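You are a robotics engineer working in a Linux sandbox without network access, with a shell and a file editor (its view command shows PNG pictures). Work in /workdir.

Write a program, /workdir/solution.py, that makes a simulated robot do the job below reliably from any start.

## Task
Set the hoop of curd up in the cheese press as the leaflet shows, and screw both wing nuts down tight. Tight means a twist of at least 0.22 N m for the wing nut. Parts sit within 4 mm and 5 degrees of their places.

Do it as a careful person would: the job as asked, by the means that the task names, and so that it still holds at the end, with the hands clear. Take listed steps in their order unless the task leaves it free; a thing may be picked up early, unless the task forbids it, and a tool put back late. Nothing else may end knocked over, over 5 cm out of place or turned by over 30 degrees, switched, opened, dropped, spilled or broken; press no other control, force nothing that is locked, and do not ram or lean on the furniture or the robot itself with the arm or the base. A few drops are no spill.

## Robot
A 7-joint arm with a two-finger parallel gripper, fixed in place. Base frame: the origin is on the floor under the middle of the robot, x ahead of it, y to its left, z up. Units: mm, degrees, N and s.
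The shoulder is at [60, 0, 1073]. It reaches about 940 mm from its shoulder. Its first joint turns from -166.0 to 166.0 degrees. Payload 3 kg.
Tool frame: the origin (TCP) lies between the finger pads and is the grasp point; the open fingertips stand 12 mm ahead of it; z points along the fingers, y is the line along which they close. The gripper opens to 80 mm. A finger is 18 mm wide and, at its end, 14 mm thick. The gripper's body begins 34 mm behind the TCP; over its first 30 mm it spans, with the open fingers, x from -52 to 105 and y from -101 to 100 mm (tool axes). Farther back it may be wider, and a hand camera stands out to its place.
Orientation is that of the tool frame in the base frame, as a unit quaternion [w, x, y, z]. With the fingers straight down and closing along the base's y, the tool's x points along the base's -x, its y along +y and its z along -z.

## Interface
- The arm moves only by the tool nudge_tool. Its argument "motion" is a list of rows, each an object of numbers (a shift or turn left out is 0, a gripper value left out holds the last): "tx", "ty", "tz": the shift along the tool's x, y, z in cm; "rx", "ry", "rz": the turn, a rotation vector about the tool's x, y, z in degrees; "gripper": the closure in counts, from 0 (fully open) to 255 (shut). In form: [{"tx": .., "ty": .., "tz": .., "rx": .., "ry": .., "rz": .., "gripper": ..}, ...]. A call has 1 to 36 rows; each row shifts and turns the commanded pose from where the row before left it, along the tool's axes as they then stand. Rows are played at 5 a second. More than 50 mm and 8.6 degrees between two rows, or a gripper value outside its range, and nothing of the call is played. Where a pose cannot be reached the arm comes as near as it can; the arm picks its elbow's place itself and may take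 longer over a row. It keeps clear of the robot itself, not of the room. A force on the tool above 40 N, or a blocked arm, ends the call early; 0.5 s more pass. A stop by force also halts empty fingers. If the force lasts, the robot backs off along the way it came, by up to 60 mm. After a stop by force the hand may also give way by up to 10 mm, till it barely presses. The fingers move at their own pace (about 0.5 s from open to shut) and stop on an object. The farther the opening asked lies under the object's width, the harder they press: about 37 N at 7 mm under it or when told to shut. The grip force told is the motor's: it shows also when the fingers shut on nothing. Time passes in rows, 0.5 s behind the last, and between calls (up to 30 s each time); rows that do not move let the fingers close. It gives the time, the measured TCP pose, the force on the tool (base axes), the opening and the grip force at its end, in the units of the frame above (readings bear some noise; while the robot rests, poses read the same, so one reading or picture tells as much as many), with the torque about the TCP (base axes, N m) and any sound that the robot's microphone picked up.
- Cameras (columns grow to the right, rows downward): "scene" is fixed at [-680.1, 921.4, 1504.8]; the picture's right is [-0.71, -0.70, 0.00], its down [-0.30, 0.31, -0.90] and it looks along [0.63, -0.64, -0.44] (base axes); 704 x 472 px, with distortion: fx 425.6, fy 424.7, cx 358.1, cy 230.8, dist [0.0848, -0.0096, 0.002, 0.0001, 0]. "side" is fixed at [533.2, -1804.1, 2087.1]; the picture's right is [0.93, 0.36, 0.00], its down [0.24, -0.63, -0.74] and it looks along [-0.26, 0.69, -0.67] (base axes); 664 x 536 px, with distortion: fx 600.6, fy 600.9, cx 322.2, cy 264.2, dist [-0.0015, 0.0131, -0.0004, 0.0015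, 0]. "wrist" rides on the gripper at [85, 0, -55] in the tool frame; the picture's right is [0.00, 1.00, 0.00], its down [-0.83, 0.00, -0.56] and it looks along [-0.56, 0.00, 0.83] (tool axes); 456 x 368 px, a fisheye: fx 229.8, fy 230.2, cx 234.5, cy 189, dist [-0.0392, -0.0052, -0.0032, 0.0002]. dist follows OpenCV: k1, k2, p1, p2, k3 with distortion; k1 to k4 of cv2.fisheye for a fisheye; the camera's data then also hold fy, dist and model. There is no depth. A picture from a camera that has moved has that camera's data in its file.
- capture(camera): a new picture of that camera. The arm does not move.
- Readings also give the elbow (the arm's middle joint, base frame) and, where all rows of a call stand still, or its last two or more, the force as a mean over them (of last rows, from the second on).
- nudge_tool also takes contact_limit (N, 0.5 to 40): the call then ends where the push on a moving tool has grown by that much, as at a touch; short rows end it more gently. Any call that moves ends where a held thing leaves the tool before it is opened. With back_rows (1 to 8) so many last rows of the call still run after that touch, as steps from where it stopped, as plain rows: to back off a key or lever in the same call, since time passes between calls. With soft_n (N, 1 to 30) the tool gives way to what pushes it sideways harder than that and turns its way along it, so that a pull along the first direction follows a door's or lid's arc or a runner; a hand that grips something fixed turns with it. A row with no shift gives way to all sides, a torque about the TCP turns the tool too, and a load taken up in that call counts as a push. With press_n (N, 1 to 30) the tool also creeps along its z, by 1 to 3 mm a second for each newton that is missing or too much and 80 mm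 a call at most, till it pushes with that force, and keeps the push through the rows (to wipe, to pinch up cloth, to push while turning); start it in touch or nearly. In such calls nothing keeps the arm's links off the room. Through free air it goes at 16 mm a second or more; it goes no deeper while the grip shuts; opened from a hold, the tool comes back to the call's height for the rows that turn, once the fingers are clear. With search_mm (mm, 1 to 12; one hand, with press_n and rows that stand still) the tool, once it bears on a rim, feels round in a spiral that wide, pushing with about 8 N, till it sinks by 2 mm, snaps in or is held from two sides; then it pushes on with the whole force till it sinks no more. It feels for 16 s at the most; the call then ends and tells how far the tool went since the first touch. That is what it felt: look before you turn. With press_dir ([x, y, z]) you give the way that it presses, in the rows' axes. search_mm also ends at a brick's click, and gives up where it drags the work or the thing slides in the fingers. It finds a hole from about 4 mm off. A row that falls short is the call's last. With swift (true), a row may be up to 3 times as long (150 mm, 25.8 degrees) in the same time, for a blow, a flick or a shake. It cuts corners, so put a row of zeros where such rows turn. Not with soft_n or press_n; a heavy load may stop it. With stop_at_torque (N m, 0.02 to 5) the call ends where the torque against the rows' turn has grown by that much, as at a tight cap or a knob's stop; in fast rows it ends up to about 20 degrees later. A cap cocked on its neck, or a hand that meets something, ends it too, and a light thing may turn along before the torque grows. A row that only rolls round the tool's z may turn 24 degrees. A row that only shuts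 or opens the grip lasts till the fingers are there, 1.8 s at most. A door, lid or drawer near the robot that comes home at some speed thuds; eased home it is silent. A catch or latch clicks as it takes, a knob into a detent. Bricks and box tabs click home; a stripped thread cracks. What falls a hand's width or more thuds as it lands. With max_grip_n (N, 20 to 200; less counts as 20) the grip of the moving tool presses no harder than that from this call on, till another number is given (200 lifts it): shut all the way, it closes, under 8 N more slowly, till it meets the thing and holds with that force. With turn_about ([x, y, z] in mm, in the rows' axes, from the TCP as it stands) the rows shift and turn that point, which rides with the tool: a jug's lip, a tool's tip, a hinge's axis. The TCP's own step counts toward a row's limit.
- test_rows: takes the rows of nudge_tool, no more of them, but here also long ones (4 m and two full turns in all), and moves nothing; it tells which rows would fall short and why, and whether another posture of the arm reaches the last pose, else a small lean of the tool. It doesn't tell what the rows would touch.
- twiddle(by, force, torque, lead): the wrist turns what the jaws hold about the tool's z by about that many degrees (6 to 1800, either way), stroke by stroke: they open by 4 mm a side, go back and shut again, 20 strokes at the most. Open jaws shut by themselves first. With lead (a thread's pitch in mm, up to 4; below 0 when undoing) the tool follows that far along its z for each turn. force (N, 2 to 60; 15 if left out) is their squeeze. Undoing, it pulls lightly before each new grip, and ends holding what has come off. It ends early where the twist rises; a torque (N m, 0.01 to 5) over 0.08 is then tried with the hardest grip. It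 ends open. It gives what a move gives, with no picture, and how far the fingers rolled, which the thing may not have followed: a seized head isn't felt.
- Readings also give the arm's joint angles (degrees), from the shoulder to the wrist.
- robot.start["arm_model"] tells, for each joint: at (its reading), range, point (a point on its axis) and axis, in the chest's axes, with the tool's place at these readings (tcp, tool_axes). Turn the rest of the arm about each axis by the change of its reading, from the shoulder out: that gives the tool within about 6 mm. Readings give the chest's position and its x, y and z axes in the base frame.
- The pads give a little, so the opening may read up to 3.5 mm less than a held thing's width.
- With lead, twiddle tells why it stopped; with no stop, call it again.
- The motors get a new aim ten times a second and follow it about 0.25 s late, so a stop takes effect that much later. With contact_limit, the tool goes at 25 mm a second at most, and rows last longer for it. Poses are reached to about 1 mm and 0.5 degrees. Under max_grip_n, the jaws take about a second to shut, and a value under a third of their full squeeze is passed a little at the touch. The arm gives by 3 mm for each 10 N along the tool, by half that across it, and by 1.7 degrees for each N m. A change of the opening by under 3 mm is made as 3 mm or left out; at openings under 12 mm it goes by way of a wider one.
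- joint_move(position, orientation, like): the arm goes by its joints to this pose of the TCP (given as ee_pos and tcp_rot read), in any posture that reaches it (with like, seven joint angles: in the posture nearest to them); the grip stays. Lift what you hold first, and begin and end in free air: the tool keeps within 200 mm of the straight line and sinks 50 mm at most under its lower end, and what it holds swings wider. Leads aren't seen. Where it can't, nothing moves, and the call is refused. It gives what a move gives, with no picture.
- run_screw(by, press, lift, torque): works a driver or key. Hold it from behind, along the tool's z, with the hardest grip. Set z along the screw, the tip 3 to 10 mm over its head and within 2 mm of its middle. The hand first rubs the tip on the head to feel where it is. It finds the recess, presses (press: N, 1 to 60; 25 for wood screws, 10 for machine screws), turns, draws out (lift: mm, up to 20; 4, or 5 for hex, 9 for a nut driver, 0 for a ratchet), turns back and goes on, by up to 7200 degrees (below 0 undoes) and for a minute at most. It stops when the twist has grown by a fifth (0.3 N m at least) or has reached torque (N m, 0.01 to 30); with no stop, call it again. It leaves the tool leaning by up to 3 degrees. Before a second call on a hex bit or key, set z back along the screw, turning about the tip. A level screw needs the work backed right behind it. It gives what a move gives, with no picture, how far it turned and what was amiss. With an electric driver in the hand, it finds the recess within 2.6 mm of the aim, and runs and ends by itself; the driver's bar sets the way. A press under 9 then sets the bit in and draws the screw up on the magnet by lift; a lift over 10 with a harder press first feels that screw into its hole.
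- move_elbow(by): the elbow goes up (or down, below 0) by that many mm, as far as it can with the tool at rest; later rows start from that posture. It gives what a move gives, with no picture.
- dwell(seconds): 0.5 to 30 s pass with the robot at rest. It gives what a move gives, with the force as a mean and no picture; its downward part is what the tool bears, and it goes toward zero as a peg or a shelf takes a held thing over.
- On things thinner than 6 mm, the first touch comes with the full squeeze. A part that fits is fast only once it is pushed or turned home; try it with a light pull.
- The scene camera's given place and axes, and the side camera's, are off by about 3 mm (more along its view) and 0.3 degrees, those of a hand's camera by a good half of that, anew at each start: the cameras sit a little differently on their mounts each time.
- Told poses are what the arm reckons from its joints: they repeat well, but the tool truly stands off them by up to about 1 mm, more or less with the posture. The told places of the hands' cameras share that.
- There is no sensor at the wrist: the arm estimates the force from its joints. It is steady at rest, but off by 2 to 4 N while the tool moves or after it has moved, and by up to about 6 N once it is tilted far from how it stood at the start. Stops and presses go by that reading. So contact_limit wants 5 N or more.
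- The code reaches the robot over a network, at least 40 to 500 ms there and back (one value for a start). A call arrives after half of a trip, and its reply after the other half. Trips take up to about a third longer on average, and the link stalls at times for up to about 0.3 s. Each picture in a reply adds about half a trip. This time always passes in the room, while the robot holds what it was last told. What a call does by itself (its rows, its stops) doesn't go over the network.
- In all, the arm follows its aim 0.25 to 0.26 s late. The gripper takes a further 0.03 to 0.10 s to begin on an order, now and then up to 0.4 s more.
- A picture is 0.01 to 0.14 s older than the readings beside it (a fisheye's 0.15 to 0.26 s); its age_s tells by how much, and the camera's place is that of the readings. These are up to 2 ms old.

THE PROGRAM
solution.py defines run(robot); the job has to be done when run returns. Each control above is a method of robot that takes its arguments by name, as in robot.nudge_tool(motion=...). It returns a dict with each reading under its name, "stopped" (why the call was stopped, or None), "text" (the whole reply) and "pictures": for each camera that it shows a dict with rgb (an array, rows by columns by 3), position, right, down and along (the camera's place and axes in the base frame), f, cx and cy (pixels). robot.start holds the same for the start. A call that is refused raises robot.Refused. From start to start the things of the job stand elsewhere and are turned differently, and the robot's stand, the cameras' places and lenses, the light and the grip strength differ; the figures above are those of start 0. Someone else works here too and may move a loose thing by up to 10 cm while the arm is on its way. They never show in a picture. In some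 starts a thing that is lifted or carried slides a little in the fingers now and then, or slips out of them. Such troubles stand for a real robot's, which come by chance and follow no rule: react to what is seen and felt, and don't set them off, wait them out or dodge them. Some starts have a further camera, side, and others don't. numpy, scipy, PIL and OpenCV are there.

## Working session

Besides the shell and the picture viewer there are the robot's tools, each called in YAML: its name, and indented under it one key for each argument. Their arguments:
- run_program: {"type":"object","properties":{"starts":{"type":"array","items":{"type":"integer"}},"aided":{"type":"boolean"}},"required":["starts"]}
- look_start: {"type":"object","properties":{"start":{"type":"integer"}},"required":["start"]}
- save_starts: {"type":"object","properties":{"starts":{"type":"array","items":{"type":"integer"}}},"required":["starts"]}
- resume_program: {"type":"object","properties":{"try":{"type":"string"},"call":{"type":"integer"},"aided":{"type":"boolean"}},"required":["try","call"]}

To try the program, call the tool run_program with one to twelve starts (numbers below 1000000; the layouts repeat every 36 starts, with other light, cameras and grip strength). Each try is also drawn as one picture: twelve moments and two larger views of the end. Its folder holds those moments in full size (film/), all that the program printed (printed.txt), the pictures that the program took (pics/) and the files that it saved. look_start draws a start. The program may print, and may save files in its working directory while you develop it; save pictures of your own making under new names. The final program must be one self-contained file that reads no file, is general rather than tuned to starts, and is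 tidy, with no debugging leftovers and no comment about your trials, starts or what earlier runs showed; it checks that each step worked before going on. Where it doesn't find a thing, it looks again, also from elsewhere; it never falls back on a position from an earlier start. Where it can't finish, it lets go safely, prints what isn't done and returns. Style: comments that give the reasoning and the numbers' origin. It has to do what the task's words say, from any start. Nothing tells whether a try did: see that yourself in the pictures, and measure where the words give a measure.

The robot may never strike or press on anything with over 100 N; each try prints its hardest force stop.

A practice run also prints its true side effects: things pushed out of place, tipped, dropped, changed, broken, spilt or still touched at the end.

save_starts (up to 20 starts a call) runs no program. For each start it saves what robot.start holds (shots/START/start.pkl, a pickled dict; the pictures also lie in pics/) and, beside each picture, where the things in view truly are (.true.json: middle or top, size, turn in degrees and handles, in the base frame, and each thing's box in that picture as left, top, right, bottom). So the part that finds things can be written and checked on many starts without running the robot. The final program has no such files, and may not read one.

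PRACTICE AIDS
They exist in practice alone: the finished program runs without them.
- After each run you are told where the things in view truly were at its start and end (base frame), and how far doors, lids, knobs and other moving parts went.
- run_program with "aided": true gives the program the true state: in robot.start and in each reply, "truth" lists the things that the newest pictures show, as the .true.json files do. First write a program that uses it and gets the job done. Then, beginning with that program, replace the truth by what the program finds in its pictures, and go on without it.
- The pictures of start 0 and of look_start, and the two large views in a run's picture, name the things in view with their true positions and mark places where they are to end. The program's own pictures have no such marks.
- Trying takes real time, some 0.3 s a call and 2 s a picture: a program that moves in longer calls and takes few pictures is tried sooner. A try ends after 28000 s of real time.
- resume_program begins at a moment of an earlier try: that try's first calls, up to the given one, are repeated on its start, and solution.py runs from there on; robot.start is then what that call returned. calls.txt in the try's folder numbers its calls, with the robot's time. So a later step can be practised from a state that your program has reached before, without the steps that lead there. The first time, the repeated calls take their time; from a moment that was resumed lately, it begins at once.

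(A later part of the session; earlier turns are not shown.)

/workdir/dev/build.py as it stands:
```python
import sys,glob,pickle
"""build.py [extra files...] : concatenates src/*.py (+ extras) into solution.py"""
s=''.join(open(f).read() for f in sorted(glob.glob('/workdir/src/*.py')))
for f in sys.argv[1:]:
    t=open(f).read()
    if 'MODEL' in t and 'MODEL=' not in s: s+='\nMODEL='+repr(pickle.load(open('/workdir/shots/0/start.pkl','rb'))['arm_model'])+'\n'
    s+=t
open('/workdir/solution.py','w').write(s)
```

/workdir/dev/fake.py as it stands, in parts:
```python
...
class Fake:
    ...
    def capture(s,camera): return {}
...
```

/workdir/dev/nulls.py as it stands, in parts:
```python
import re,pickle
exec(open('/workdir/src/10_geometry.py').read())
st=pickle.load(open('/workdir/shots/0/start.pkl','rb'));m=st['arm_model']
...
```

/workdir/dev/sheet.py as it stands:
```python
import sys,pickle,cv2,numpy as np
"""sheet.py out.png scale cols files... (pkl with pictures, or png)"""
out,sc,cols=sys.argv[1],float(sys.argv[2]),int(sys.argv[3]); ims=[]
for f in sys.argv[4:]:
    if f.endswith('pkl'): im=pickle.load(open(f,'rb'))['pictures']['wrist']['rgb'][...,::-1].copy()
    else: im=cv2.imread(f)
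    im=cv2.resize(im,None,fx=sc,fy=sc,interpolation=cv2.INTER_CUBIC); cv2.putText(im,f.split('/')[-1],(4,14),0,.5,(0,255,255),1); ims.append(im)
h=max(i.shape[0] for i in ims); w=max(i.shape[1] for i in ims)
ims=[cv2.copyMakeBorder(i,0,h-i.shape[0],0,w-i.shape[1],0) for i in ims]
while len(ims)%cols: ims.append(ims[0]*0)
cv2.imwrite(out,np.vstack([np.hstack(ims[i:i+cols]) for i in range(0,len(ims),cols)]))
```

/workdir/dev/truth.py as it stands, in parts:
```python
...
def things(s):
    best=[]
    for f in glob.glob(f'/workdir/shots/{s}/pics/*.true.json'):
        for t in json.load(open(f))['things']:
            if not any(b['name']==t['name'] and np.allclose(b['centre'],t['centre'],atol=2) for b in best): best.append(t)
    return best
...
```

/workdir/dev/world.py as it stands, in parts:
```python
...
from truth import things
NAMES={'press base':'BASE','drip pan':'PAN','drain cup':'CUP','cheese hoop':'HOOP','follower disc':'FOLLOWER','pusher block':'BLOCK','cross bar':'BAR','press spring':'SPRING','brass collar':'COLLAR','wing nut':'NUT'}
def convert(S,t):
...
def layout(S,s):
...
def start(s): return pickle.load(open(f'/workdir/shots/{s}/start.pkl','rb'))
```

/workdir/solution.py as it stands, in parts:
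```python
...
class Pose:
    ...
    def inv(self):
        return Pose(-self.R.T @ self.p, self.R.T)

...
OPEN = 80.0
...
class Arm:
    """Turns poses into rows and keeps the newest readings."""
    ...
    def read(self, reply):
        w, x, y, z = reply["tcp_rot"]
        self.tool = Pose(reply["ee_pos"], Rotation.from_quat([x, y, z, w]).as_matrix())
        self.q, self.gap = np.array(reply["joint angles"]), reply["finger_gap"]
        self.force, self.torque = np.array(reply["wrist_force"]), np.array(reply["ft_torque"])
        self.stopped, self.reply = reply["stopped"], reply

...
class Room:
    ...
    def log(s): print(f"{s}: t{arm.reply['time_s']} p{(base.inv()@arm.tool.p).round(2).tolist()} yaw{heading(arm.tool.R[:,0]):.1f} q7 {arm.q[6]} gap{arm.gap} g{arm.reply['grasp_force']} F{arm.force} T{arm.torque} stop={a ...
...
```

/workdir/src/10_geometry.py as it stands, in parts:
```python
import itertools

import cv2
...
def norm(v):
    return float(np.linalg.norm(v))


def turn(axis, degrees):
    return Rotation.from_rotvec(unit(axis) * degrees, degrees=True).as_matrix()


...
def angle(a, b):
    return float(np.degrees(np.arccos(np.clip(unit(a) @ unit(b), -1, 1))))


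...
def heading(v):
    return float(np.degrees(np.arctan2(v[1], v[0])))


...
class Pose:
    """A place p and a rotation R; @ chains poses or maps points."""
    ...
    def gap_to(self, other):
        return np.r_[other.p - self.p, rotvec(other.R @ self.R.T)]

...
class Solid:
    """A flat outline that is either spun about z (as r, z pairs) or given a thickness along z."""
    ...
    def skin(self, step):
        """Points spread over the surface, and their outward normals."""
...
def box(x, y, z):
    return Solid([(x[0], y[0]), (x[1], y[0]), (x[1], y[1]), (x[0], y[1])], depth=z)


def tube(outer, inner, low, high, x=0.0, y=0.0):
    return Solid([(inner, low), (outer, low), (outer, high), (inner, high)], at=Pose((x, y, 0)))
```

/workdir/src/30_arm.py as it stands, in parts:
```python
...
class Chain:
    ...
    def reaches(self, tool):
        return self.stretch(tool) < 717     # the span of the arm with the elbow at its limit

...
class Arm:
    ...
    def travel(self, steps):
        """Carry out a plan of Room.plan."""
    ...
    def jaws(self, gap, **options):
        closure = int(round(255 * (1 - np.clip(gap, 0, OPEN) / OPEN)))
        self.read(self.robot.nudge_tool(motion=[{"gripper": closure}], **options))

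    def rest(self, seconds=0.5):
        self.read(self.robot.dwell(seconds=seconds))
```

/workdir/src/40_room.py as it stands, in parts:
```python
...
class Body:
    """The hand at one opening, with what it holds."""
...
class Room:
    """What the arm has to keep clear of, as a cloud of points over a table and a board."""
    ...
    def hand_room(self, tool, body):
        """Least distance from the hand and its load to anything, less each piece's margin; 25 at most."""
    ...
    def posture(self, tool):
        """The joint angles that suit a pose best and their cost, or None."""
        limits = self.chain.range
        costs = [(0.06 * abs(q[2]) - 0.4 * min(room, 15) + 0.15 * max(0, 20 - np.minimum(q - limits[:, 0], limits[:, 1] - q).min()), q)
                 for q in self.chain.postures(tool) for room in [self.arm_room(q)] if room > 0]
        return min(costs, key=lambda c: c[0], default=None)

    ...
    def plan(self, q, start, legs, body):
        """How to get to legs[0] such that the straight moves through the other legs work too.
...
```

View /workdir/view/a.png

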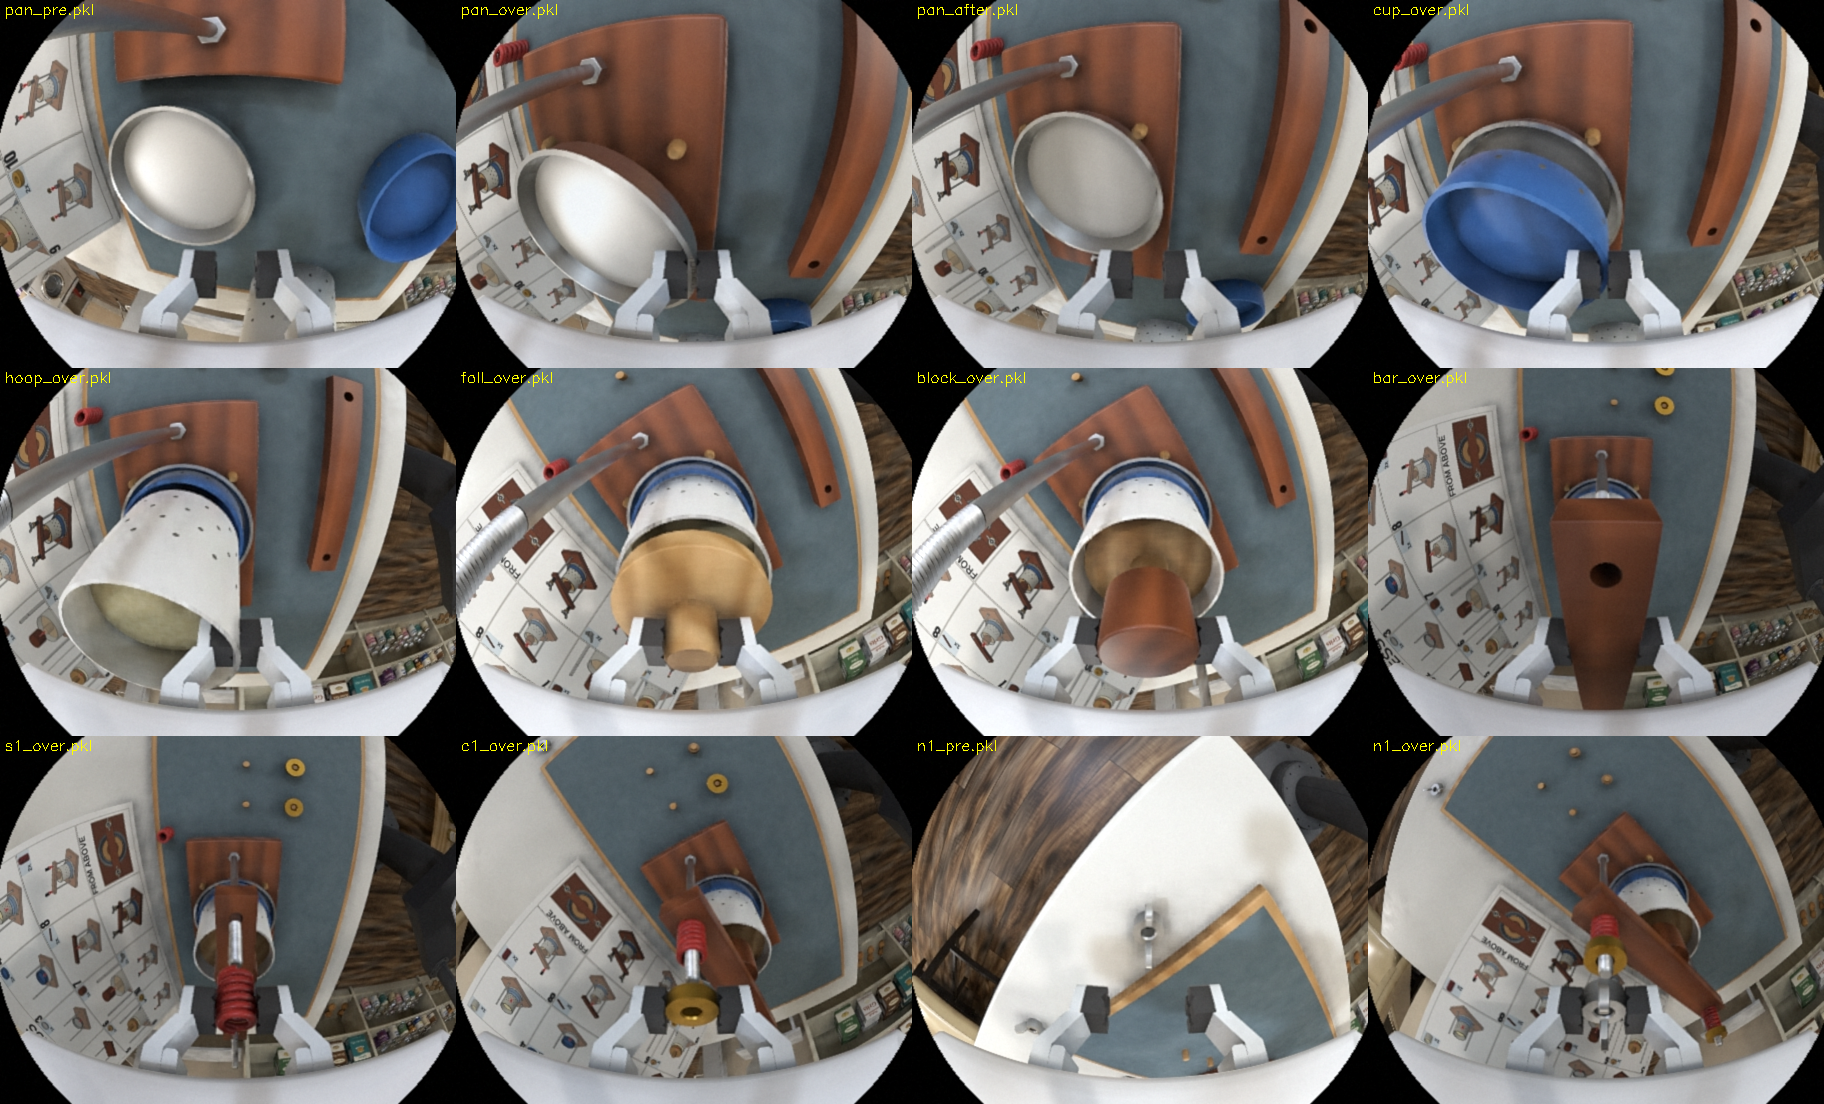

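```bash
cd /workdir; cat > /tmp/a.py <<'E'
import sys; sys.path[:0]=['/workdir','/workdir/dev']
import solution as S, world, numpy as np, cv2
im=np.full((800,1200,3),255,np.uint8); f=lambda p:(int(600+p[0]),int(330-p[1]))
cv2.rectangle(im,f((-330,150)),f((330,-150)),(0,0,0))
col={S.PAN:(128,128,128),S.CUP:(255,0,0),S.HOOP:(0,0,0),S.FOLLOWER:(0,160,255),S.BLOCK:(0,60,130),S.SPRING:(0,0,255),S.COLLAR:(0,200,200),S.NUT:(0,200,0),S.BAR:(200,0,200),S.BASE:(200,200,0)}
rob=[]
for s in range(36):
    b,P=world.layout(S,s); st=world.start(s); I=b.pose.inv()
    rob.append(np.r_[s,(I@np.array(st['chest position']))[:2],(I@np.array(st['ee_pos']))].round().astype(int).tolist())
    for t in P: cv2.circle(im,f(I@t.middle),4,col[t.kind],-1)
print(rob)
cv2.imwrite('view/a.png',im[100:650,100:1150])
st=world.start(0); print({k:(v if not hasattr(v,'shape') else v.shape) for k,v in st['pictures']['scene'].items()}); print(st['pictures']['wrist'].keys())
import json,glob
for s in (11,21,24,33,2):
    from truth import things
    print(s,[ (t['name'],t['centre'],t['size'],t['yaw'],t['tilt'],t['foot_top_z']) for t in things(s) if t['tilt']>30])
E
python3 /tmp/a.py; python3 dev/sheet.py view/b.png 0.45 6 $(for i in 1 2 4 7 11 13 17 20 24 28 31 35; do ls shots/$i/pics/*scene.png; done)
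```

```text
[[0, 25, -620, 203, -266, 343], [1, -175, -720, -180, -234, 331], [2, -175, -670, 175, -326, 328], [3, -175, -570, -92, -92, 257], [4, 175, -670, -147, -361, 287], [5, -74, -570, 188, -254, 323], [6, -125, -620, -8, -149, 340], [7, -125, -570, 223, -382, 336], [8, -26, -670, -4, -126, 351], [9, 175, -670, 118, -163, 254], [10, -75, -570, -146, -14, 315], [11, -125, -670, -379, -199, 328], [12, -175, -620, 90, -264, 299], [13, -225, -569, 138, -364, 287], [14, 75, -670, -159, -192, 274], [15, -175, -570, 74, -152, 302], [16, -75, -620, 218, -233, 322], [17, -174, -620, -286, -177, 352], [18, -174, -620, -175, -135, 326], [19, 125, -620, 391, -287, 306], [20, -125, -620, 80, -264, 327], [21, -75, -570, 266, -127, 318], [22, -125, -620, -8, -172, 303], [23, 75, -670, 207, -209, 332], [24, -125, -620, 172, -237, 282], [25, -175, -570, -13, -188, 278], [26, -75, -670, 190, -264, 269], [27, -238, -570, -163, -59, 358], [28, -25, -620, 174, -260, 328], [29, -175, -670, -87, -192, 349], [30, -175, -720, -4, -254, 334], [31, -175, -670, 155, -281, 302], [32, -175, -620, -99, -103, 268], [33, -175, -620, -52, -176, 260], [34, -125, -620, 215, -292, 318], [35, -124, -670, -119, -176, 292]]
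{'position': (3,), 'right': (3,), 'down': (3,), 'along': (3,), 'f': 425.6, 'cx': 358.1, 'cy': 230.8, 'fy': 424.7, 'dist': (5,), 'model': 'radial', 'age_s': 0.057, 'rgb': (472, 704, 3)}
dict_keys(['position', 'right', 'down', 'along', 'f', 'cx', 'cy', 'fy', 'dist', 'model', 'age_s', 'rgb'])
11 [('wing nut', [755.0, 76.0, 750.0], [47.0, 20.0, 23.0], 51.0, 90, [734.0, 765.0])]
21 [('press spring', [523.0, 31.0, 749.0], [18.0, 18.0, 30.0], 133.0, 90, [740.0, 759.0]), ('wing nut', [652.0, 42.0, 750.0], [47.0, 20.0, 23.0], 77.0, 90, [734.0, 765.0])]
24 [('wing nut', [555.0, -475.0, 750.0], [47.0, 20.0, 23.0], 7.0, 90, [734.0, 765.0])]
33 [('pusher block', [808.0, 37.0, 762.0], [44.0, 44.0, 36.0], -144.0, 90, [736.0, 787.0])]
2 [('press spring', [434.0, 259.0, 749.0], [18.0, 18.0, 30.0], -49.0, 90, [738.0, 760.0])]
```

View /workdir/view/a.png

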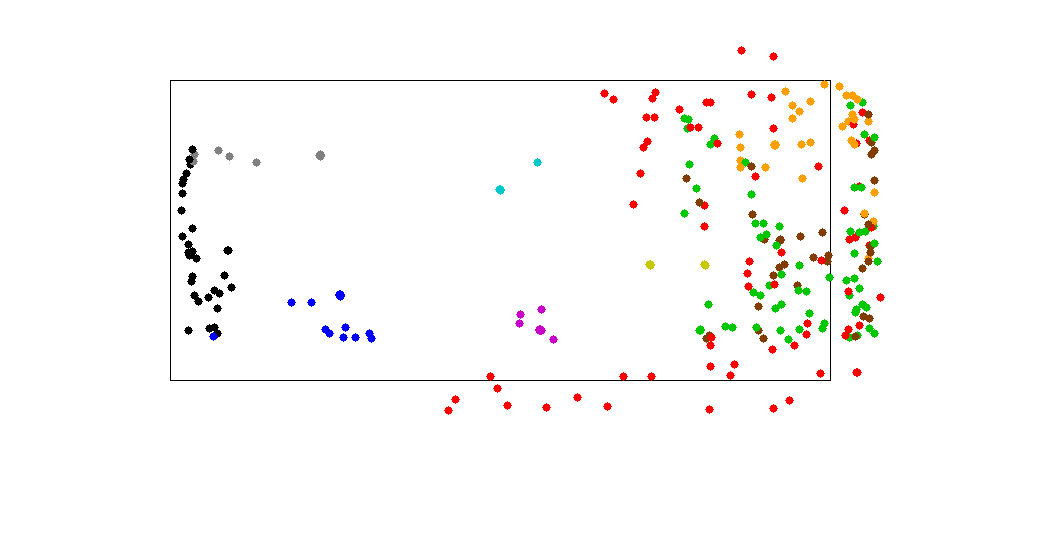

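View /workdir/view/b.png

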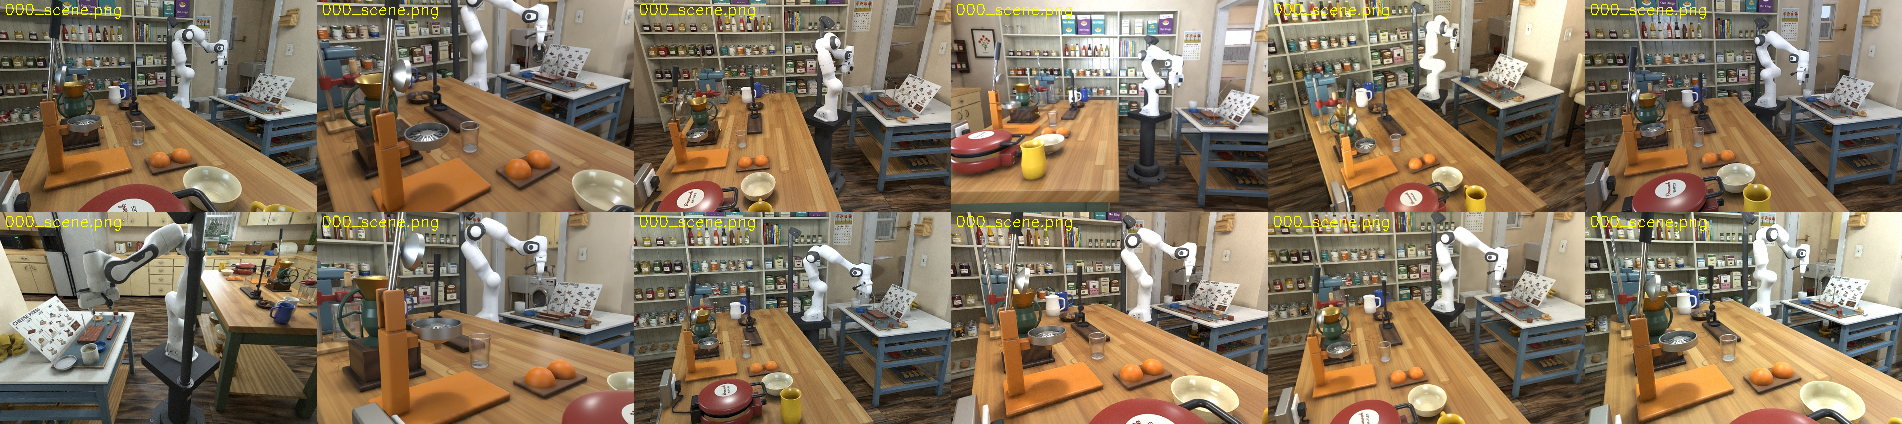

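```bash
cd /workdir; cat > src/20_parts.py <<'E'


# ---------------------------------------------------------------- the parts
# Sizes in mm, measured by fitting these shapes to close pictures. Each part's origin is the
# middle of its underside as it sits in the press.

class Kind:
    """The shape and the colour class that all parts of one name share."""

    def __init__(self, name, colour, solids, step=4.0):
        self.name, self.colour, self.solids = name, colour, solids
        self.skin, self.normals = (np.vstack(column) for column in zip(*(s.skin(step) for s in solids)))
        self.low, self.high = self.skin.min(0), self.skin.max(0)
        self.radius, self.height = self.high[0], self.high[2]
        self.middle = (self.low + self.high) * Z / 2
        self.reach = np.linalg.norm(self.skin - self.middle, axis=1).max()


class Thing:
    def __init__(self, kind, pose):
        self.kind, self.pose = kind, pose

    @property
    def middle(self):
        return self.pose @ self.kind.middle

    @property
    def tilt(self):
        return angle(self.pose.axis, Z)

    def hides(self, eye, points):
        ray = points - eye
        along = np.clip(ray @ (self.middle - eye) / (ray ** 2).sum(1), 0, 1)
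        near = np.linalg.norm(eye + along[:, None] * ray - self.middle, axis=1) < self.kind.reach
        if near.any():
            local = self.pose.inv()
            near[near] = np.any([s.hides(local @ eye, local @ points[near]) for s in self.kind.solids], 0)
        return near


DECK = 24.5         # top of the press's wooden base
ROD_X = 82.0        # the rods stand this far from its middle
ROD_TOP = 220.0
BOARD_THICK = 12.0
PEGS = [(150, -35), (205, -35), (150, 25), (205, 25)]   # in the board's axes; the collars come on two
WING = [(8, 3), (15.5, 7), (21.5, 12.5), (23.5, 17), (22.3, 21), (18, 23), (13.5, 21.7), (9.5, 17), (6, 10.5)]

BASE = Kind("press base", "dark wood",
            [box((-104.9, 104.9), (-61.8, 61.8), (0, 22.8))]
            + [tube(3.9, 0, DECK + 6, ROD_TOP, x, faint=(1,)) for x in (-ROD_X, ROD_X)]
            + [tube(2.4, 0, DECK, DECK + 10, x, y) for x in (-41.8, 41.8) for y in (-41.8, 41.8)], step=5)
PAN = Kind("drip pan", "plain", [Solid([(0, 0), (53.7, 0), (57.3, 17), (54.4, 17), (50.9, 2.5), (0, 2.5)])], step=5)
CUP = Kind("drain cup", "blue", [Solid([(0, 0), (48.2, 0), (48.8, 28), (46, 28), (45.5, 3.2), (0, 3.2)])], step=5)
HOOP = Kind("hoop", "plain", [Solid([(0, 0), (44.5, 0), (44.5, 90), (42.4, 90), (42.4, 53.6), (0, 53.6)])], step=5)
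FOLLOWER = Kind("follower", "light wood", [Solid([(0, 0), (40.6, 0), (40.6, 12.6), (12, 12.6), (12, 40), (0, 40)])])
BLOCK = Kind("pusher block", "dark wood", [Solid([(0, 16), (13, 16), (13, 0), (21.7, 0), (21.7, 36), (0, 36)])])
BAR = Kind("cross bar", "dark wood",
           [box((-99.9, 99.9), (-14.9, 14.9), (0, 17.7))] + [tube(4.5, 0, 17.6, 17.7, x) for x in (-ROD_X, ROD_X)])
SPRING = Kind("spring", "red", [tube(8.7, 5.3, 0, 30)], step=3)
COLLAR = Kind("collar", "brass", [tube(11.9, 4.8, 0, 8)], step=3)
NUT = Kind("wing nut", "plain",
           [Solid([(4.2, 0), (10, 0), (9.4, 11.5), (4.2, 11.5)])]
           + [Solid(np.multiply(WING, [side, 1]), depth=(-2.1, 2.1), at=Pose(R=turn(X, 90))) for side in (-1, 1)], step=3)
BOARD = Kind("board", "mat", [box((-330, 330), (-150, 150), (-BOARD_THICK, 0))]
             + [tube(4, 0, 0, 18, x, y) for x, y in PEGS], step=8)
# The leaflet leans back behind the board. This slab is larger than it and stands a little before it.
LEAFLET = Kind("leaflet", "plain", [Solid([(-310, 0), (240, 0), (240, 340), (-310, 340)], depth=(-1, 0),
                                          at=Pose((0, 163, -BOARD_THICK), turn(X, 54)))], step=12)
E
python3 - <<'E'
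s=open('/workdir/src/10_geometry.py').read()
s=s.replace("""def tube(outer, inner, low, high, x=0.0, y=0.0):
    return Solid([(inner, low), (outer, low), (outer, high), (inner, high)], at=Pose((x, y, 0)))""","""def tube(outer, inner, low, high, x=0.0, y=0.0, faint=()):
    return Solid([(inner, low), (outer, low), (outer, high), (inner, high)], at=Pose((x, y, 0)), faint=faint)""")
s=s.replace("import itertools\n","import functools\nimport itertools\n")
open('/workdir/src/10_geometry.py','w').write(s)
E
cat > src/50_view.py <<'E'


# ---------------------------------------------------------------- pictures

TABLE = 740.0       # height of the work table; the fit of the board corrects it


def blur(image, sigma):
    return cv2.GaussianBlur(np.ascontiguousarray(image, np.float32), (0, 0), sigma)


def ramp(value, zero, one):
    return np.clip((value - zero) / (one - zero), 0, 1)


def sample(image, uv, how=cv2.INTER_LINEAR):
    """The image's values at an array of pixel places; 0 outside."""
    flat = uv.reshape(-1, 2).astype(np.float32)
    flat = np.pad(flat, ((0, 512 - len(flat) % 512), (0, 0))).reshape(-1, 512, 2)
    return cv2.remap(image, flat, None, how).reshape((-1,) + image.shape[2:])[:uv.size // 2].reshape(uv.shape[:-1] + image.shape[2:])


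class View:
    """One picture. For the hand's camera, mount is its error on its seat, and tool the hand's pose."""

    def __init__(self, picture, tool=None, gap=OPEN, mount=Pose()):
        self.lens, self.tool, self.gap, self.mount = picture, tool, gap, mount
        axes = np.array([picture["right"], picture["down"], picture["along"]]).T
        self.told = Pose(picture["position"], Rotation.from_matrix(axes).as_matrix())
        self.image = blur(picture["rgb"], 0.6)
        rows, columns = np.indices(self.image.shape[:2])
        self.usable = (np.minimum(np.minimum(rows, rows[::-1]), np.minimum(columns, columns[:, ::-1])) > 3)
        if tool is not None:    # the fisheye's circle, and the hand's body along the lower border
            off = columns - picture["cx"]
            self.usable &= (np.hypot(off, rows - picture["cy"]) < 0.97 * picture["f"]) \
                & (rows < picture["cy"] + 0.62 * picture["f"] - 0.0011 * off ** 2)
        self.usable = self.usable.astype(np.float32)

    @property
    def eye(self):
        return self.told @ self.mount

    def project(self, points):
        x, y, z = np.moveaxis(self.eye.inv() @ points, -1, 0)
        k = self.lens["dist"]
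        if self.lens["model"] == "fisheye":
            r = np.hypot(x, y) + 1e-9
            t = np.minimum(np.arctan2(r, z), 1.4)
            gain = t * (1 + k[0] * t ** 2 + k[1] * t ** 4 + k[2] * t ** 6 + k[3] * t ** 8) / r
        else:   # only the coarse search uses fixed cameras, and it needs the first term alone
            z = np.maximum(z, 0.5 * np.hypot(x, y))
            gain = (1 + k[0] * (x * x + y * y) / z ** 2) / z
        return np.stack([self.lens["f"] * gain * x + self.lens["cx"], self.lens["fy"] * gain * y + self.lens["cy"]], -1)

    def frames(self, points):
        return sample(self.usable, self.project(points), cv2.INTER_NEAREST) > 0

    @functools.cached_property
    def chroma(self):
        """log R/G, log B/G and log G: light and exposure only add to these."""
        red, green, blue = np.moveaxis(np.log(blur(self.image, 0.8) + 6), -1, 0)
        return np.dstack([red - green, blue - green, green])


def guess_board(views):
    """A coarse pose of the board: the place where a teal oblong of its size lies on white."""
    cell = 10.0
    axis = np.arange(-1200, 1200, cell)
    grid = np.dstack([*np.meshgrid(axis, axis), np.full((len(axis),) * 2, TABLE + BOARD_THICK)])
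    within = np.hypot(grid[..., 0], grid[..., 1]) < 1150
    evidence = np.zeros(within.shape, np.float32)
    for view in views:
        shown = view.frames(grid) & within
        if view.tool is not None:
            shown &= view.project(grid)[..., 1] < view.lens["cy"] + 0.25 * view.lens["f"]    # above the fingers
        if shown.sum() < 500:
            continue
        red, blue, light = np.moveaxis(sample(view.chroma, view.project(grid)), -1, 0)
        warmth = red - blue
        pale = shown & (warmth < 0.3)
        pale &= light > np.percentile(light[pale], 80) if pale.any() else False
        if not pale.any():
            continue
        # The mat is about 0.17 cooler and 0.8 darker than the white top.
        cooler, darker = np.median(warmth[pale]) - warmth, np.median(light[pale]) - light
        mat = ramp(cooler, 0.04, 0.12) * ramp(darker, 0.2, 0.45) * ramp(darker, 2.0, 1.5)
        evidence += shown * (1.0 if view.tool is not None else 0.4) * (1.35 * mat - 0.35 - 0.65 * ramp(darker, 0.4, 0.2))
    u, v = np.mgrid[-42:43, -42:43][::-1] * cell
    best = []
    for yaw in range(0, 180, 3):
        local = np.abs(np.dstack([u, v, 0 * u]) @ turn(Z, yaw))
        outside = np.maximum(local[..., 0] - 330, local[..., 1] - 150)
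        match = cv2.filter2D(evidence, -1, ((outside < -8) - 1.5 * ((outside > 4) & (outside < 45))).astype(np.float32))
        best.append((match.max(), yaw, grid.reshape(-1, 3)[match.argmax()]))
    _, yaw, middle = max(best, key=lambda b: b[0])
    return Pose(middle, turn(Z, yaw + 180 * (turn(Z, yaw)[:, 1] @ middle < 0)))     # its y points away from the robot
E
python3 dev/build.py; cat > /tmp/a.py <<'E'
import sys,time; sys.path[:0]=['/workdir','/workdir/dev']
import solution as S, world, numpy as np, cv2
for s in range(36):
    b,P=world.layout(S,s); st=world.start(s); a=S.Arm(type('R',(),{'start':st}))
    V=[S.View(p,a.tool if n=='wrist' else None) for n,p in st['pictures'].items()]
    t=time.time(); g=S.guess_board(V); t=time.time()-t
    g2=S.guess_board([v for v in V if v.tool is not None])
    print(s,b.pose.gap_to(g)[[0,1,5]].round(),b.pose.gap_to(g2)[[0,1,5]].round(),round(t,2),end=' | ' if s%2==0 else '\n')
E
python3 /tmp/a.py
```

```text
0 [-1. -6. -0.] [-11.  -6.  -0.] 0.2 | 1 [-3.  4. -0.] [-3. -6. -0.] 0.17
2 [-8. -0. -0.] [-8. -0. -0.] 0.16 | 3 [-7.  1. -0.] [ 3.  1. -0.] 0.17
4 [-10.  -8.  -0.] [-20.  -8.  -0.] 0.19 | 5 [-16.  -0.  -0.] [ -6. -10.  -0.] 0.17
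6 [ 3.  0. -0.] [  3. -10.  -0.] 0.16 | 7 [-2. -5. -0.] [-12.  -5.  -0.] 0.16
8 [ 8. -6. -0.] [ 8. -6. -0.] 0.16 | 9 [-10.  -8.  -0.] [-10.  -8.  -0.] 0.16
10 [-6. 10. -0.] [ 4.  0. -0.] 0.16 | 11 [-22.  14.  -0.] [-22.  14.  -0.] 0.16
12 [-12.   5.  -0.] [-12.  -5.  -0.] 0.16 | 13 [  8. -24.  -0.] [-12.  -4.  -0.] 0.16
14 [-11.   3.  -0.] [-21.  13.  -0.] 0.17 | 15 [-7.  1. -0.] [ 3.  1. -0.] 0.17
16 [-12.  -6.  -0.] [-12.  -6.  -0.] 0.17 | 17 [-2.  5. -0.] [-12.  15.  -0.] 0.17
18 [-2. -5. -0.] [-2. -5. -0.] 0.17 | 19 [ 0. -7. -0.] [  0. -17.  -0.] 0.17
20 [-7.  0. -0.] [-7.  0. -0.] 0.17 | 21 [-6. -0. -0.] [ 24. -30.  -0.] 0.16
22 [-7. -0. -0.] [  3. -10.  -0.] 0.17 | 23 [-11.   3.  -0.] [-11.   3.  -0.] 0.17
24 [ 0. -5. -0.] [-10.  -5.  -0.] 0.16 | 25 [ 3. -9. -0.] [ 3. -9. -0.] 0.17
26 [-7. -1. -0.] [-7. -1. -0.] 0.17 | 27 [-1.  5. -0.] [ 9. -5. -0.] 0.17
28 [-6. -1. -0.] [-6. -1. -0.] 0.17 | 29 [ 2.  0. -0.] [-8.  0. -0.] 0.17
30 [-3. -6. -0.] [ 7. -6. -0.] 0.17 | 31 [-8. -0. -0.] [ -8. -10.  -0.] 0.17
32 [-2. -5. -0.] [-2. -5. -0.] 0.17 | 33 [-2. -5. -0.] [  8. -15.  -0.] 0.17
34 [-7. -0. -0.] [-7. -0. -0.] 0.17 | 35 [-2. -6. -0.] [-2.  4. -0.] 0.16
```

```bash
cd /workdir; cat > dev/exp5.py <<'E'


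import pickle,time
NAMES={'press base':BASE,'drip pan':PAN,'drain cup':CUP,'cheese hoop':HOOP,'follower disc':FOLLOWER,'pusher block':BLOCK,'cross bar':BAR,'press spring':SPRING,'brass collar':COLLAR,'wing nut':NUT}
def run(robot):
    arm=Arm(robot); DOWN=np.diag([-1.,1,-1]); T=[]
    def note(r):
        for t in r.get('truth',[]):
            if t['name'] in NAMES and not any(b['name']==t['name'] and norm(np.subtract(b['centre'],t['centre']))<15 for b in T): T.append(t); print('new',t['name'],t['centre'],arm.reply['time_s'])
    def snap(n):
        arm.rest(); r=robot.capture(camera='wrist'); note(r); pickle.dump(dict(r,ee=arm.tool.p,R=arm.tool.R,gap=arm.gap,q=arm.q),open(f'{n}.pkl','wb'))
    note(robot.start); pickle.dump(robot.start,open('start.pkl','wb'))
    board=Thing(BOARD,guess_board([View(p,arm.tool if n=='wrist' else None) for n,p in robot.start['pictures'].items()]))
    def things(): return [Thing(NAMES[t['name']],Pose(np.array(t['centre'])-NAMES[t['name']].middle,turn(Z,t['yaw']))) for t in T]
    xs=[-230,20,270]
    if (board.pose.inv()@arm.tool.p)[0]>20: xs=xs[::-1]
    for i,x in enumerate(xs):
        room=Room(arm.chain,board,[Thing(BASE,board.pose@Pose((0,40,0)))])
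        g=board.pose@Pose((x,-85,270),turn(Z,90)@DOWN)
        p=room.plan(arm.q,arm.aim,[g],Body(80))
        if p: arm.travel(p); snap(f'sv{i}')
        else: print('no plan',x)
    n=0
    for t in sorted(things(),key=lambda t:-(board.pose.inv()@t.pose.p)[0]):
        if t.kind not in (NUT,SPRING,FOLLOWER,BLOCK,PAN): continue
        room=Room(arm.chain,board,things()); gap={NUT:36,SPRING:32,FOLLOWER:44,BLOCK:62,PAN:18}[t.kind]; h=heading(t.middle-arm.chain.shoulder)
        C=[(abs(a)*.2+abs(p),Pose(t.middle+Z*65,turn(Z,h+a)@DOWN@turn(Y,p))) for a in range(-120,121,30) for p in (0,15,30,45,-15,-30)]
        for c,g in sorted(C,key=lambda c:c[0]):
            p=arm.chain.reaches(g) and room.hand_room(g,Body(gap))>3 and room.posture(g) and room.plan(arm.q,arm.aim,[g],Body(80 if 0 else max(gap,arm.gap)))
            if p: arm.travel(p); arm.jaws(gap); snap(f'cl{n}_{t.kind.name.split()[-1]}'); n+=1; break
        else: print('no look',t.kind.name)
E
python3 dev/build.py dev/exp5.py
```

```text
(no output)
```

run_program:
  starts: [38,47,57,60,69,64]
  aided: true

```text
start 38: the program ran to its end; ended at 39 s after 33 calls; force stops 0; side effects: none; picture: runs/013_start38/film.png
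truly, at the start (base frame, mm): press base middle [626.0, 379.0, 862.0], turned -45.0 degrees; drip pan middle [523.0, 531.0, 760.0], turned -45.0 degrees; drain cup middle [438.0, 417.0, 766.0], turned -45.0 degrees; cheese hoop middle [325.0, 477.0, 797.0], turned 24.0 degrees; follower disc middle [935.0, 166.0, 766.0], turned -21.0 degrees; pusher block middle [788.0, 145.0, 770.0], turned -45.0 degrees; cross bar middle [555.0, 251.0, 761.0], turned -45.0 degrees; press spring middle [434.0, 259.0, 749.0], turned -49.0 degrees; brass collar middle [679.0, 219.0, 768.0], turned -45.0 degrees; press spring middle [760.0, 223.0, 767.0], turned -45.0 degrees; brass collar middle [718.0, 181.0, 768.0], turned -45.0 degrees; wing nut middle [749.0, 121.0, 764.0], turned -45.0 degrees; wing nut middle [807.0, 69.0, 752.0], turned 30.0 degrees
truly, at the end (base frame, mm): press base middle [626.0, 379.0, 862.0], turned -45.0 degrees; drip pan middle [523.0, 531.0, 760.0], turned -45.0 degrees; drain cup middle [438.0, 417.0, 766.0], turned -45.0 degrees; cheese hoop middle [325.0, 477.0, 797.0], turned 24.0 degrees; follower disc middle [935.0, 166.0, 766.0], turned -21.0 degrees; pusher block middle [788.0, 145.0, 770.0], turned -45.0 degrees; cross bar middle [555.0, 251.0, 761.0], turned -45.0 degrees; press spring middle [434.0, 259.0, 749.0], turned -49.0 degrees; brass collar middle [679.0, 219.0, 768.0], turned -45.0 degrees; press spring middle [760.0, 223.0, 767.0], turned -45.0 degrees; brass collar middle [718.0, 181.0, 768.0], turned -45.0 degrees; wing nut middle [749.0, 121.0, 764.0], turned -45.0 degrees; wing nut middle [807.0, 69.0, 752.0], turned 30.0 degrees; parts board middle [597.0, 350.0, 755.0], turned -45.0 degrees; leaflet middle [771.0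, 565.0, 873.0], turned -45.0 degrees; lamp chimney middle [647.0, 400.0, 601.0], turned -45.0 degrees
new press base [626.0, 379.0, 862.0] 0.0
new drip pan [523.0, 531.0, 760.0] 0.0
new drain cup [438.0, 417.0, 766.0] 0.0
new cheese hoop [325.0, 477.0, 797.0] 0.0
new follower disc [935.0, 166.0, 766.0] 0.0
new pusher block [788.0, 145.0, 770.0] 0.0
new cross bar [555.0, 251.0, 761.0] 0.0
new press spring [434.0, 259.0, 749.0] 0.0
new brass collar [679.0, 219.0, 768.0] 0.0
new press spring [760.0, 223.0, 767.0] 0.0
new brass collar [718.0, 181.0, 768.0] 0.0
new wing nut [749.0, 121.0, 764.0] 0.0
new wing nut [807.0, 69.0, 752.0] 0.0
no look follower

start 47: the program ran to its end; ended at 43 s after 37 calls; force stops 0; side effects: none; picture: runs/013_start47/film.png
truly, at the start (base frame, mm): press base middle [590.0, 414.0, 862.0], turned -45.0 degrees; drip pan middle [488.0, 566.0, 760.0], turned -45.0 degrees; drain cup middle [284.0, 513.0, 766.0], turned 143.0 degrees; cheese hoop middle [363.0, 636.0, 797.0], turned -159.0 degrees; follower disc middle [853.0, 148.0, 760.0], turned 24.0 degrees; pusher block middle [673.0, 132.0, 770.0], turned -86.0 degrees; cross bar middle [520.0, 286.0, 761.0], turned -45.0 degrees; press spring middle [763.0, 371.0, 767.0], turned -80.0 degrees; brass collar middle [643.0, 255.0, 768.0], turned -45.0 degrees; press spring middle [901.0, 212.0, 755.0], turned -82.0 degrees; brass collar middle [682.0, 216.0, 768.0], turned -45.0 degrees; wing nut middle [771.0, 298.0, 764.0], turned -129.0 degrees; wing nut middle [755.0, 76.0, 750.0], turned 51.0 degrees
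truly, at the end (base frame, mm): press base middle [590.0, 414.0, 862.0], turned -45.0 degrees; drip pan middle [488.0, 566.0, 760.0], turned -45.0 degrees; drain cup middle [284.0, 513.0, 766.0], turned 143.0 degrees; cheese hoop middle [363.0, 636.0, 797.0], turned -159.0 degrees; follower disc middle [853.0, 148.0, 760.0], turned 24.0 degrees; pusher block middle [673.0, 132.0, 770.0], turned -86.0 degrees; cross bar middle [520.0, 286.0, 761.0], turned -45.0 degrees; press spring middle [763.0, 371.0, 767.0], turned -80.0 degrees; brass collar middle [643.0, 255.0, 768.0], turned -45.0 degrees; press spring middle [901.0, 212.0, 755.0], turned -82.0 degrees; brass collar middle [682.0, 216.0, 768.0], turned -45.0 degrees; wing nut middle [771.0, 298.0, 764.0], turned -129.0 degrees; wing nut middle [755.0, 76.0, 750.0], turned 51.0 degrees; parts board middle [562.0, 385.0, 755.0], turned -45.0 degrees; leaflet middle [725.0, 606.0, 873.0], turned -46.0 degrees; burner gallery middle [612.0, 435.0, 531.0], turned -45.0 degrees
new press base [590.0, 414.0, 862.0] 0.0
new drip pan [488.0, 566.0, 760.0] 0.0
new drain cup [284.0, 513.0, 766.0] 0.0
new cheese hoop [363.0, 636.0, 797.0] 0.0
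new follower disc [853.0, 148.0, 760.0] 0.0
new pusher block [673.0, 132.0, 770.0] 0.0
new cross bar [520.0, 286.0, 761.0] 0.0
new press spring [763.0, 371.0, 767.0] 0.0
new brass collar [643.0, 255.0, 768.0] 0.0
new press spring [901.0, 212.0, 755.0] 0.0
new brass collar [682.0, 216.0, 768.0] 0.0
new wing nut [771.0, 298.0, 764.0] 0.0
new wing nut [755.0, 76.0, 750.0] 0.0

start 57: the program ran to its end; ended at 41 s after 37 calls; force stops 0; side effects: none; picture: runs/013_start57/film.png
truly, at the start (base frame, mm): press base middle [484.0, 378.0, 862.0], turned -45.0 degrees; drip pan middle [382.0, 530.0, 760.0], turned -45.0 degrees; drain cup middle [297.0, 417.0, 766.0], turned -45.0 degrees; cheese hoop middle [244.0, 589.0, 797.0], turned -94.0 degrees; follower disc middle [725.0, 104.0, 766.0], turned -127.0 degrees; pusher block middle [798.0, 172.0, 758.0], turned 10.0 degrees; cross bar middle [414.0, 251.0, 761.0], turned -45.0 degrees; press spring middle [523.0, 31.0, 749.0], turned 133.0 degrees; brass collar middle [537.0, 219.0, 768.0], turned -45.0 degrees; press spring middle [729.0, 268.0, 767.0], turned 174.0 degrees; brass collar middle [576.0, 180.0, 768.0], turned -45.0 degrees; wing nut middle [677.0, 224.0, 764.0], turned 158.0 degrees; wing nut middle [652.0, 41.0, 750.0], turned 77.0 degrees; parts board middle [456.0, 350.0, 755.0], turned -45.0 degrees
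truly, at the end (base frame, mm): press base middle [484.0, 378.0, 862.0], turned -45.0 degrees; drip pan middle [382.0, 530.0, 760.0], turned -45.0 degrees; drain cup middle [297.0, 417.0, 766.0], turned -45.0 degrees; cheese hoop middle [244.0, 589.0, 797.0], turned -94.0 degrees; follower disc middle [725.0, 104.0, 766.0], turned -127.0 degrees; pusher block middle [798.0, 172.0, 758.0], turned 10.0 degrees; cross bar middle [414.0, 251.0, 761.0], turned -45.0 degrees; press spring middle [523.0, 31.0, 749.0], turned 133.0 degrees; brass collar middle [537.0, 219.0, 768.0], turned -45.0 degrees; press spring middle [729.0, 268.0, 767.0], turned 174.0 degrees; brass collar middle [576.0, 180.0, 768.0], turned -45.0 degrees; wing nut middle [677.0, 224.0, 764.0], turned 158.0 degrees; wing nut middle [652.0, 41.0, 750.0], turned 77.0 degrees; parts board middle [456.0, 350.0, 755.0], turned -45.0 degrees; lamp chimney middle [506.0, 400.0, 601.0], turned -45.0 degrees; leaflet middle [712.0, 482.0, 873.0], turned -47.0 degrees
new press base [484.0, 378.0, 862.0] 0.0
new drip pan [382.0, 530.0, 760.0] 0.0
new drain cup [297.0, 417.0, 766.0] 0.0
new cheese hoop [244.0, 589.0, 797.0] 0.0
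new follower disc [725.0, 104.0, 766.0] 0.0
new pusher block [798.0, 172.0, 758.0] 0.0
new cross bar [414.0, 251.0, 761.0] 0.0
new press spring [523.0, 31.0, 749.0] 0.0
new brass collar [537.0, 219.0, 768.0] 0.0
new press spring [729.0, 268.0, 767.0] 0.0
new brass collar [576.0, 180.0, 768.0] 0.0
new wing nut [677.0, 224.0, 764.0] 0.0
new wing nut [652.0, 41.0, 750.0] 0.0

start 60: the program ran to its end; ended at 52 s after 37 calls; force stops 0; side effects: none; picture: runs/013_start60/film.png
truly, at the start (base frame, mm): press base middle [660.0, -125.0, 862.0], turned -90.0 degrees; drip pan middle [695.0, 55.0, 760.0], turned -90.0 degrees; drain cup middle [555.0, 35.0, 766.0], turned -90.0 degrees; cheese hoop middle [573.0, 182.0, 797.0], turned -168.0 degrees; follower disc middle [739.0, -424.0, 772.0], turned 57.0 degrees; pusher block middle [614.0, -425.0, 770.0], turned 173.0 degrees; cross bar middle [520.0, -165.0, 761.0], turned -90.0 degrees; press spring middle [475.0, -356.0, 767.0], turned -119.0 degrees; brass collar middle [585.0, -275.0, 768.0], turned -90.0 degrees; press spring middle [748.0, -335.0, 767.0], turned -36.0 degrees; brass collar middle [585.0, -330.0, 768.0], turned -90.0 degrees; wing nut middle [520.0, -325.0, 764.0], turned -90.0 degrees; wing nut middle [555.0, -475.0, 750.0], turned 6.0 degrees; parts board middle [620.0, -125.0, 755.0], turned -90.0 degrees
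truly, at the end (base frame, mm): press base middle [660.0, -125.0, 862.0], turned -90.0 degrees; drip pan middle [695.0, 55.0, 760.0], turned -90.0 degrees; drain cup middle [555.0, 35.0, 766.0], turned -90.0 degrees; cheese hoop middle [573.0, 182.0, 797.0], turned -168.0 degrees; follower disc middle [739.0, -424.0, 772.0], turned 57.0 degrees; pusher block middle [614.0, -425.0, 770.0], turned 173.0 degrees; cross bar middle [520.0, -165.0, 761.0], turned -90.0 degrees; press spring middle [475.0, -356.0, 767.0], turned -119.0 degrees; brass collar middle [585.0, -275.0, 768.0], turned -90.0 degrees; press spring middle [748.0, -335.0, 767.0], turned -36.0 degrees; brass collar middle [585.0, -330.0, 768.0], turned -90.0 degrees; wing nut middle [520.0, -325.0, 764.0], turned -90.0 degrees; wing nut middle [555.0, -475.0, 750.0], turned 6.0 degrees; parts board middle [620.0, -125.0, 755.0], turned -90.0 degrees; leaflet middle [896.0, -89.0, 873.0], turned -92.0 degrees; lamp chimney middle [690.0, -125.0, 601.0], turned -90.0 degrees
new press base [660.0, -125.0, 862.0] 0.0
new drip pan [695.0, 55.0, 760.0] 0.0
new drain cup [555.0, 35.0, 766.0] 0.0
new cheese hoop [573.0, 182.0, 797.0] 0.0
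new follower disc [739.0, -424.0, 772.0] 0.0
new pusher block [614.0, -425.0, 770.0] 0.0
new cross bar [520.0, -165.0, 761.0] 0.0
new press spring [475.0, -356.0, 767.0] 0.0
new brass collar [585.0, -275.0, 768.0] 0.0
new press spring [748.0, -335.0, 767.0] 0.0
new brass collar [585.0, -330.0, 768.0] 0.0
new wing nut [520.0, -325.0, 764.0] 0.0
new wing nut [555.0, -475.0, 750.0] 0.0

start 69: the program ran to its end; ended at 51 s after 39 calls; force stops 0; side effects: none; picture: runs/013_start69/film.png
truly, at the start (base frame, mm): press base middle [590.0, 343.0, 862.0], turned -45.0 degrees; drip pan middle [488.0, 495.0, 760.0], turned -45.0 degrees; drain cup middle [377.0, 397.0, 766.0], turned -89.0 degrees; cheese hoop middle [392.0, 584.0, 797.0], turned -47.0 degrees; follower disc middle [847.0, 187.0, 772.0], turned 172.0 degrees; pusher block middle [808.0, 37.0, 762.0], turned -144.0 degrees; cross bar middle [520.0, 216.0, 761.0], turned -45.0 degrees; press spring middle [750.0, 285.0, 767.0], turned -29.0 degrees; brass collar middle [643.0, 184.0, 768.0], turned -45.0 degrees; press spring middle [783.0, -2.0, 755.0], turned -26.0 degrees; brass collar middle [682.0, 145.0, 768.0], turned -45.0 degrees; wing nut middle [730.0, 205.0, 764.0], turned -27.0 degrees; wing nut middle [746.0, 108.0, 764.0], turned -123.0 degrees; parts board middle [562.0, 315.0, 755.0], turned -45.0 degrees
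truly, at the end (base frame, mm): press base middle [590.0, 343.0, 862.0], turned -45.0 degrees; drip pan middle [488.0, 495.0, 760.0], turned -45.0 degrees; drain cup middle [377.0, 397.0, 766.0], turned -89.0 degrees; cheese hoop middle [392.0, 584.0, 797.0], turned -47.0 degrees; follower disc middle [847.0, 187.0, 772.0], turned 172.0 degrees; pusher block middle [808.0, 37.0, 762.0], turned -144.0 degrees; cross bar middle [520.0, 216.0, 761.0], turned -45.0 degrees; press spring middle [750.0, 285.0, 767.0], turned -29.0 degrees; brass collar middle [643.0, 184.0, 768.0], turned -45.0 degrees; press spring middle [783.0, -2.0, 755.0], turned -26.0 degrees; brass collar middle [682.0, 145.0, 768.0], turned -45.0 degrees; wing nut middle [730.0, 205.0, 764.0], turned -27.0 degrees; wing nut middle [746.0, 108.0, 764.0], turned -123.0 degrees; parts board middle [562.0, 315.0, 755.0], turned -45.0 degrees; leaflet middle [735.0, 522.0, 873.0], turned -43.0 degrees; burner gallery middle [612.0, 364.0, 531.0], turned -45.0 degrees
new press base [590.0, 343.0, 862.0] 0.0
new drip pan [488.0, 495.0, 760.0] 0.0
new drain cup [377.0, 397.0, 766.0] 0.0
new cheese hoop [392.0, 584.0, 797.0] 0.0
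new follower disc [847.0, 187.0, 772.0] 0.0
new pusher block [808.0, 37.0, 762.0] 0.0
new cross bar [520.0, 216.0, 761.0] 0.0
new press spring [750.0, 285.0, 767.0] 0.0
new brass collar [643.0, 184.0, 768.0] 0.0
new press spring [783.0, -2.0, 755.0] 0.0
new brass collar [682.0, 145.0, 768.0] 0.0
new wing nut [730.0, 205.0, 764.0] 0.0
new wing nut [746.0, 108.0, 764.0] 0.0

start 64: the program ran to its end; ended at 45 s after 37 calls; force stops 0; side effects: none; picture: runs/013_start64/film.png
truly, at the start (base frame, mm): press base middle [530.0, 442.0, 862.0], turned 127.0 degrees; drip pan middle [382.0, 601.0, 760.0], turned -45.0 degrees; drain cup middle [297.0, 488.0, 766.0], turned -45.0 degrees; cheese hoop middle [223.0, 623.0, 797.0], turned 28.0 degrees; follower disc middle [670.0, 295.0, 772.0], turned -176.0 degrees; pusher block middle [755.0, 191.0, 758.0], turned -9.0 degrees; cross bar middle [414.0, 322.0, 761.0], turned -45.0 degrees; press spring middle [477.0, 146.0, 749.0], turned 133.0 degrees; brass collar middle [537.0, 290.0, 768.0], turned -45.0 degrees; press spring middle [696.0, 167.0, 755.0], turned 31.0 degrees; brass collar middle [576.0, 251.0, 768.0], turned -45.0 degrees; wing nut middle [595.0, 170.0, 764.0], turned 73.0 degrees; wing nut middle [634.0, 93.0, 752.0], turned -25.0 degrees
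truly, at the end (base frame, mm): press base middle [530.0, 442.0, 862.0], turned 127.0 degrees; drip pan middle [382.0, 601.0, 760.0], turned -45.0 degrees; drain cup middle [297.0, 488.0, 766.0], turned -45.0 degrees; cheese hoop middle [223.0, 623.0, 797.0], turned 28.0 degrees; follower disc middle [670.0, 295.0, 772.0], turned -176.0 degrees; pusher block middle [755.0, 191.0, 758.0], turned -9.0 degrees; cross bar middle [414.0, 322.0, 761.0], turned -45.0 degrees; press spring middle [477.0, 146.0, 749.0], turned 133.0 degrees; brass collar middle [537.0, 290.0, 768.0], turned -45.0 degrees; press spring middle [696.0, 167.0, 755.0], turned 31.0 degrees; brass collar middle [576.0, 251.0, 768.0], turned -45.0 degrees; wing nut middle [595.0, 170.0, 764.0], turned 73.0 degrees; wing nut middle [634.0, 93.0, 752.0], turned -25.0 degrees; parts board middle [456.0, 421.0, 755.0], turned -45.0 degrees; leaflet middle [656.0, 598.0, 873.0], turned -44.0 degrees; oil lamp middle [506.0, 470.0, 491.0], turned -45.0 degrees
new press base [530.0, 442.0, 862.0] 0.0
new drip pan [382.0, 601.0, 760.0] 0.0
new drain cup [297.0, 488.0, 766.0] 0.0
new cheese hoop [223.0, 623.0, 797.0] 0.0
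new follower disc [670.0, 295.0, 772.0] 0.0
new pusher block [755.0, 191.0, 758.0] 0.0
new cross bar [414.0, 322.0, 761.0] 0.0
new press spring [477.0, 146.0, 749.0] 0.0
new brass collar [537.0, 290.0, 768.0] 0.0
new press spring [696.0, 167.0, 755.0] 0.0
new brass collar [576.0, 251.0, 768.0] 0.0
new wing nut [595.0, 170.0, 764.0] 0.0
new wing nut [634.0, 93.0, 752.0] 0.0
```

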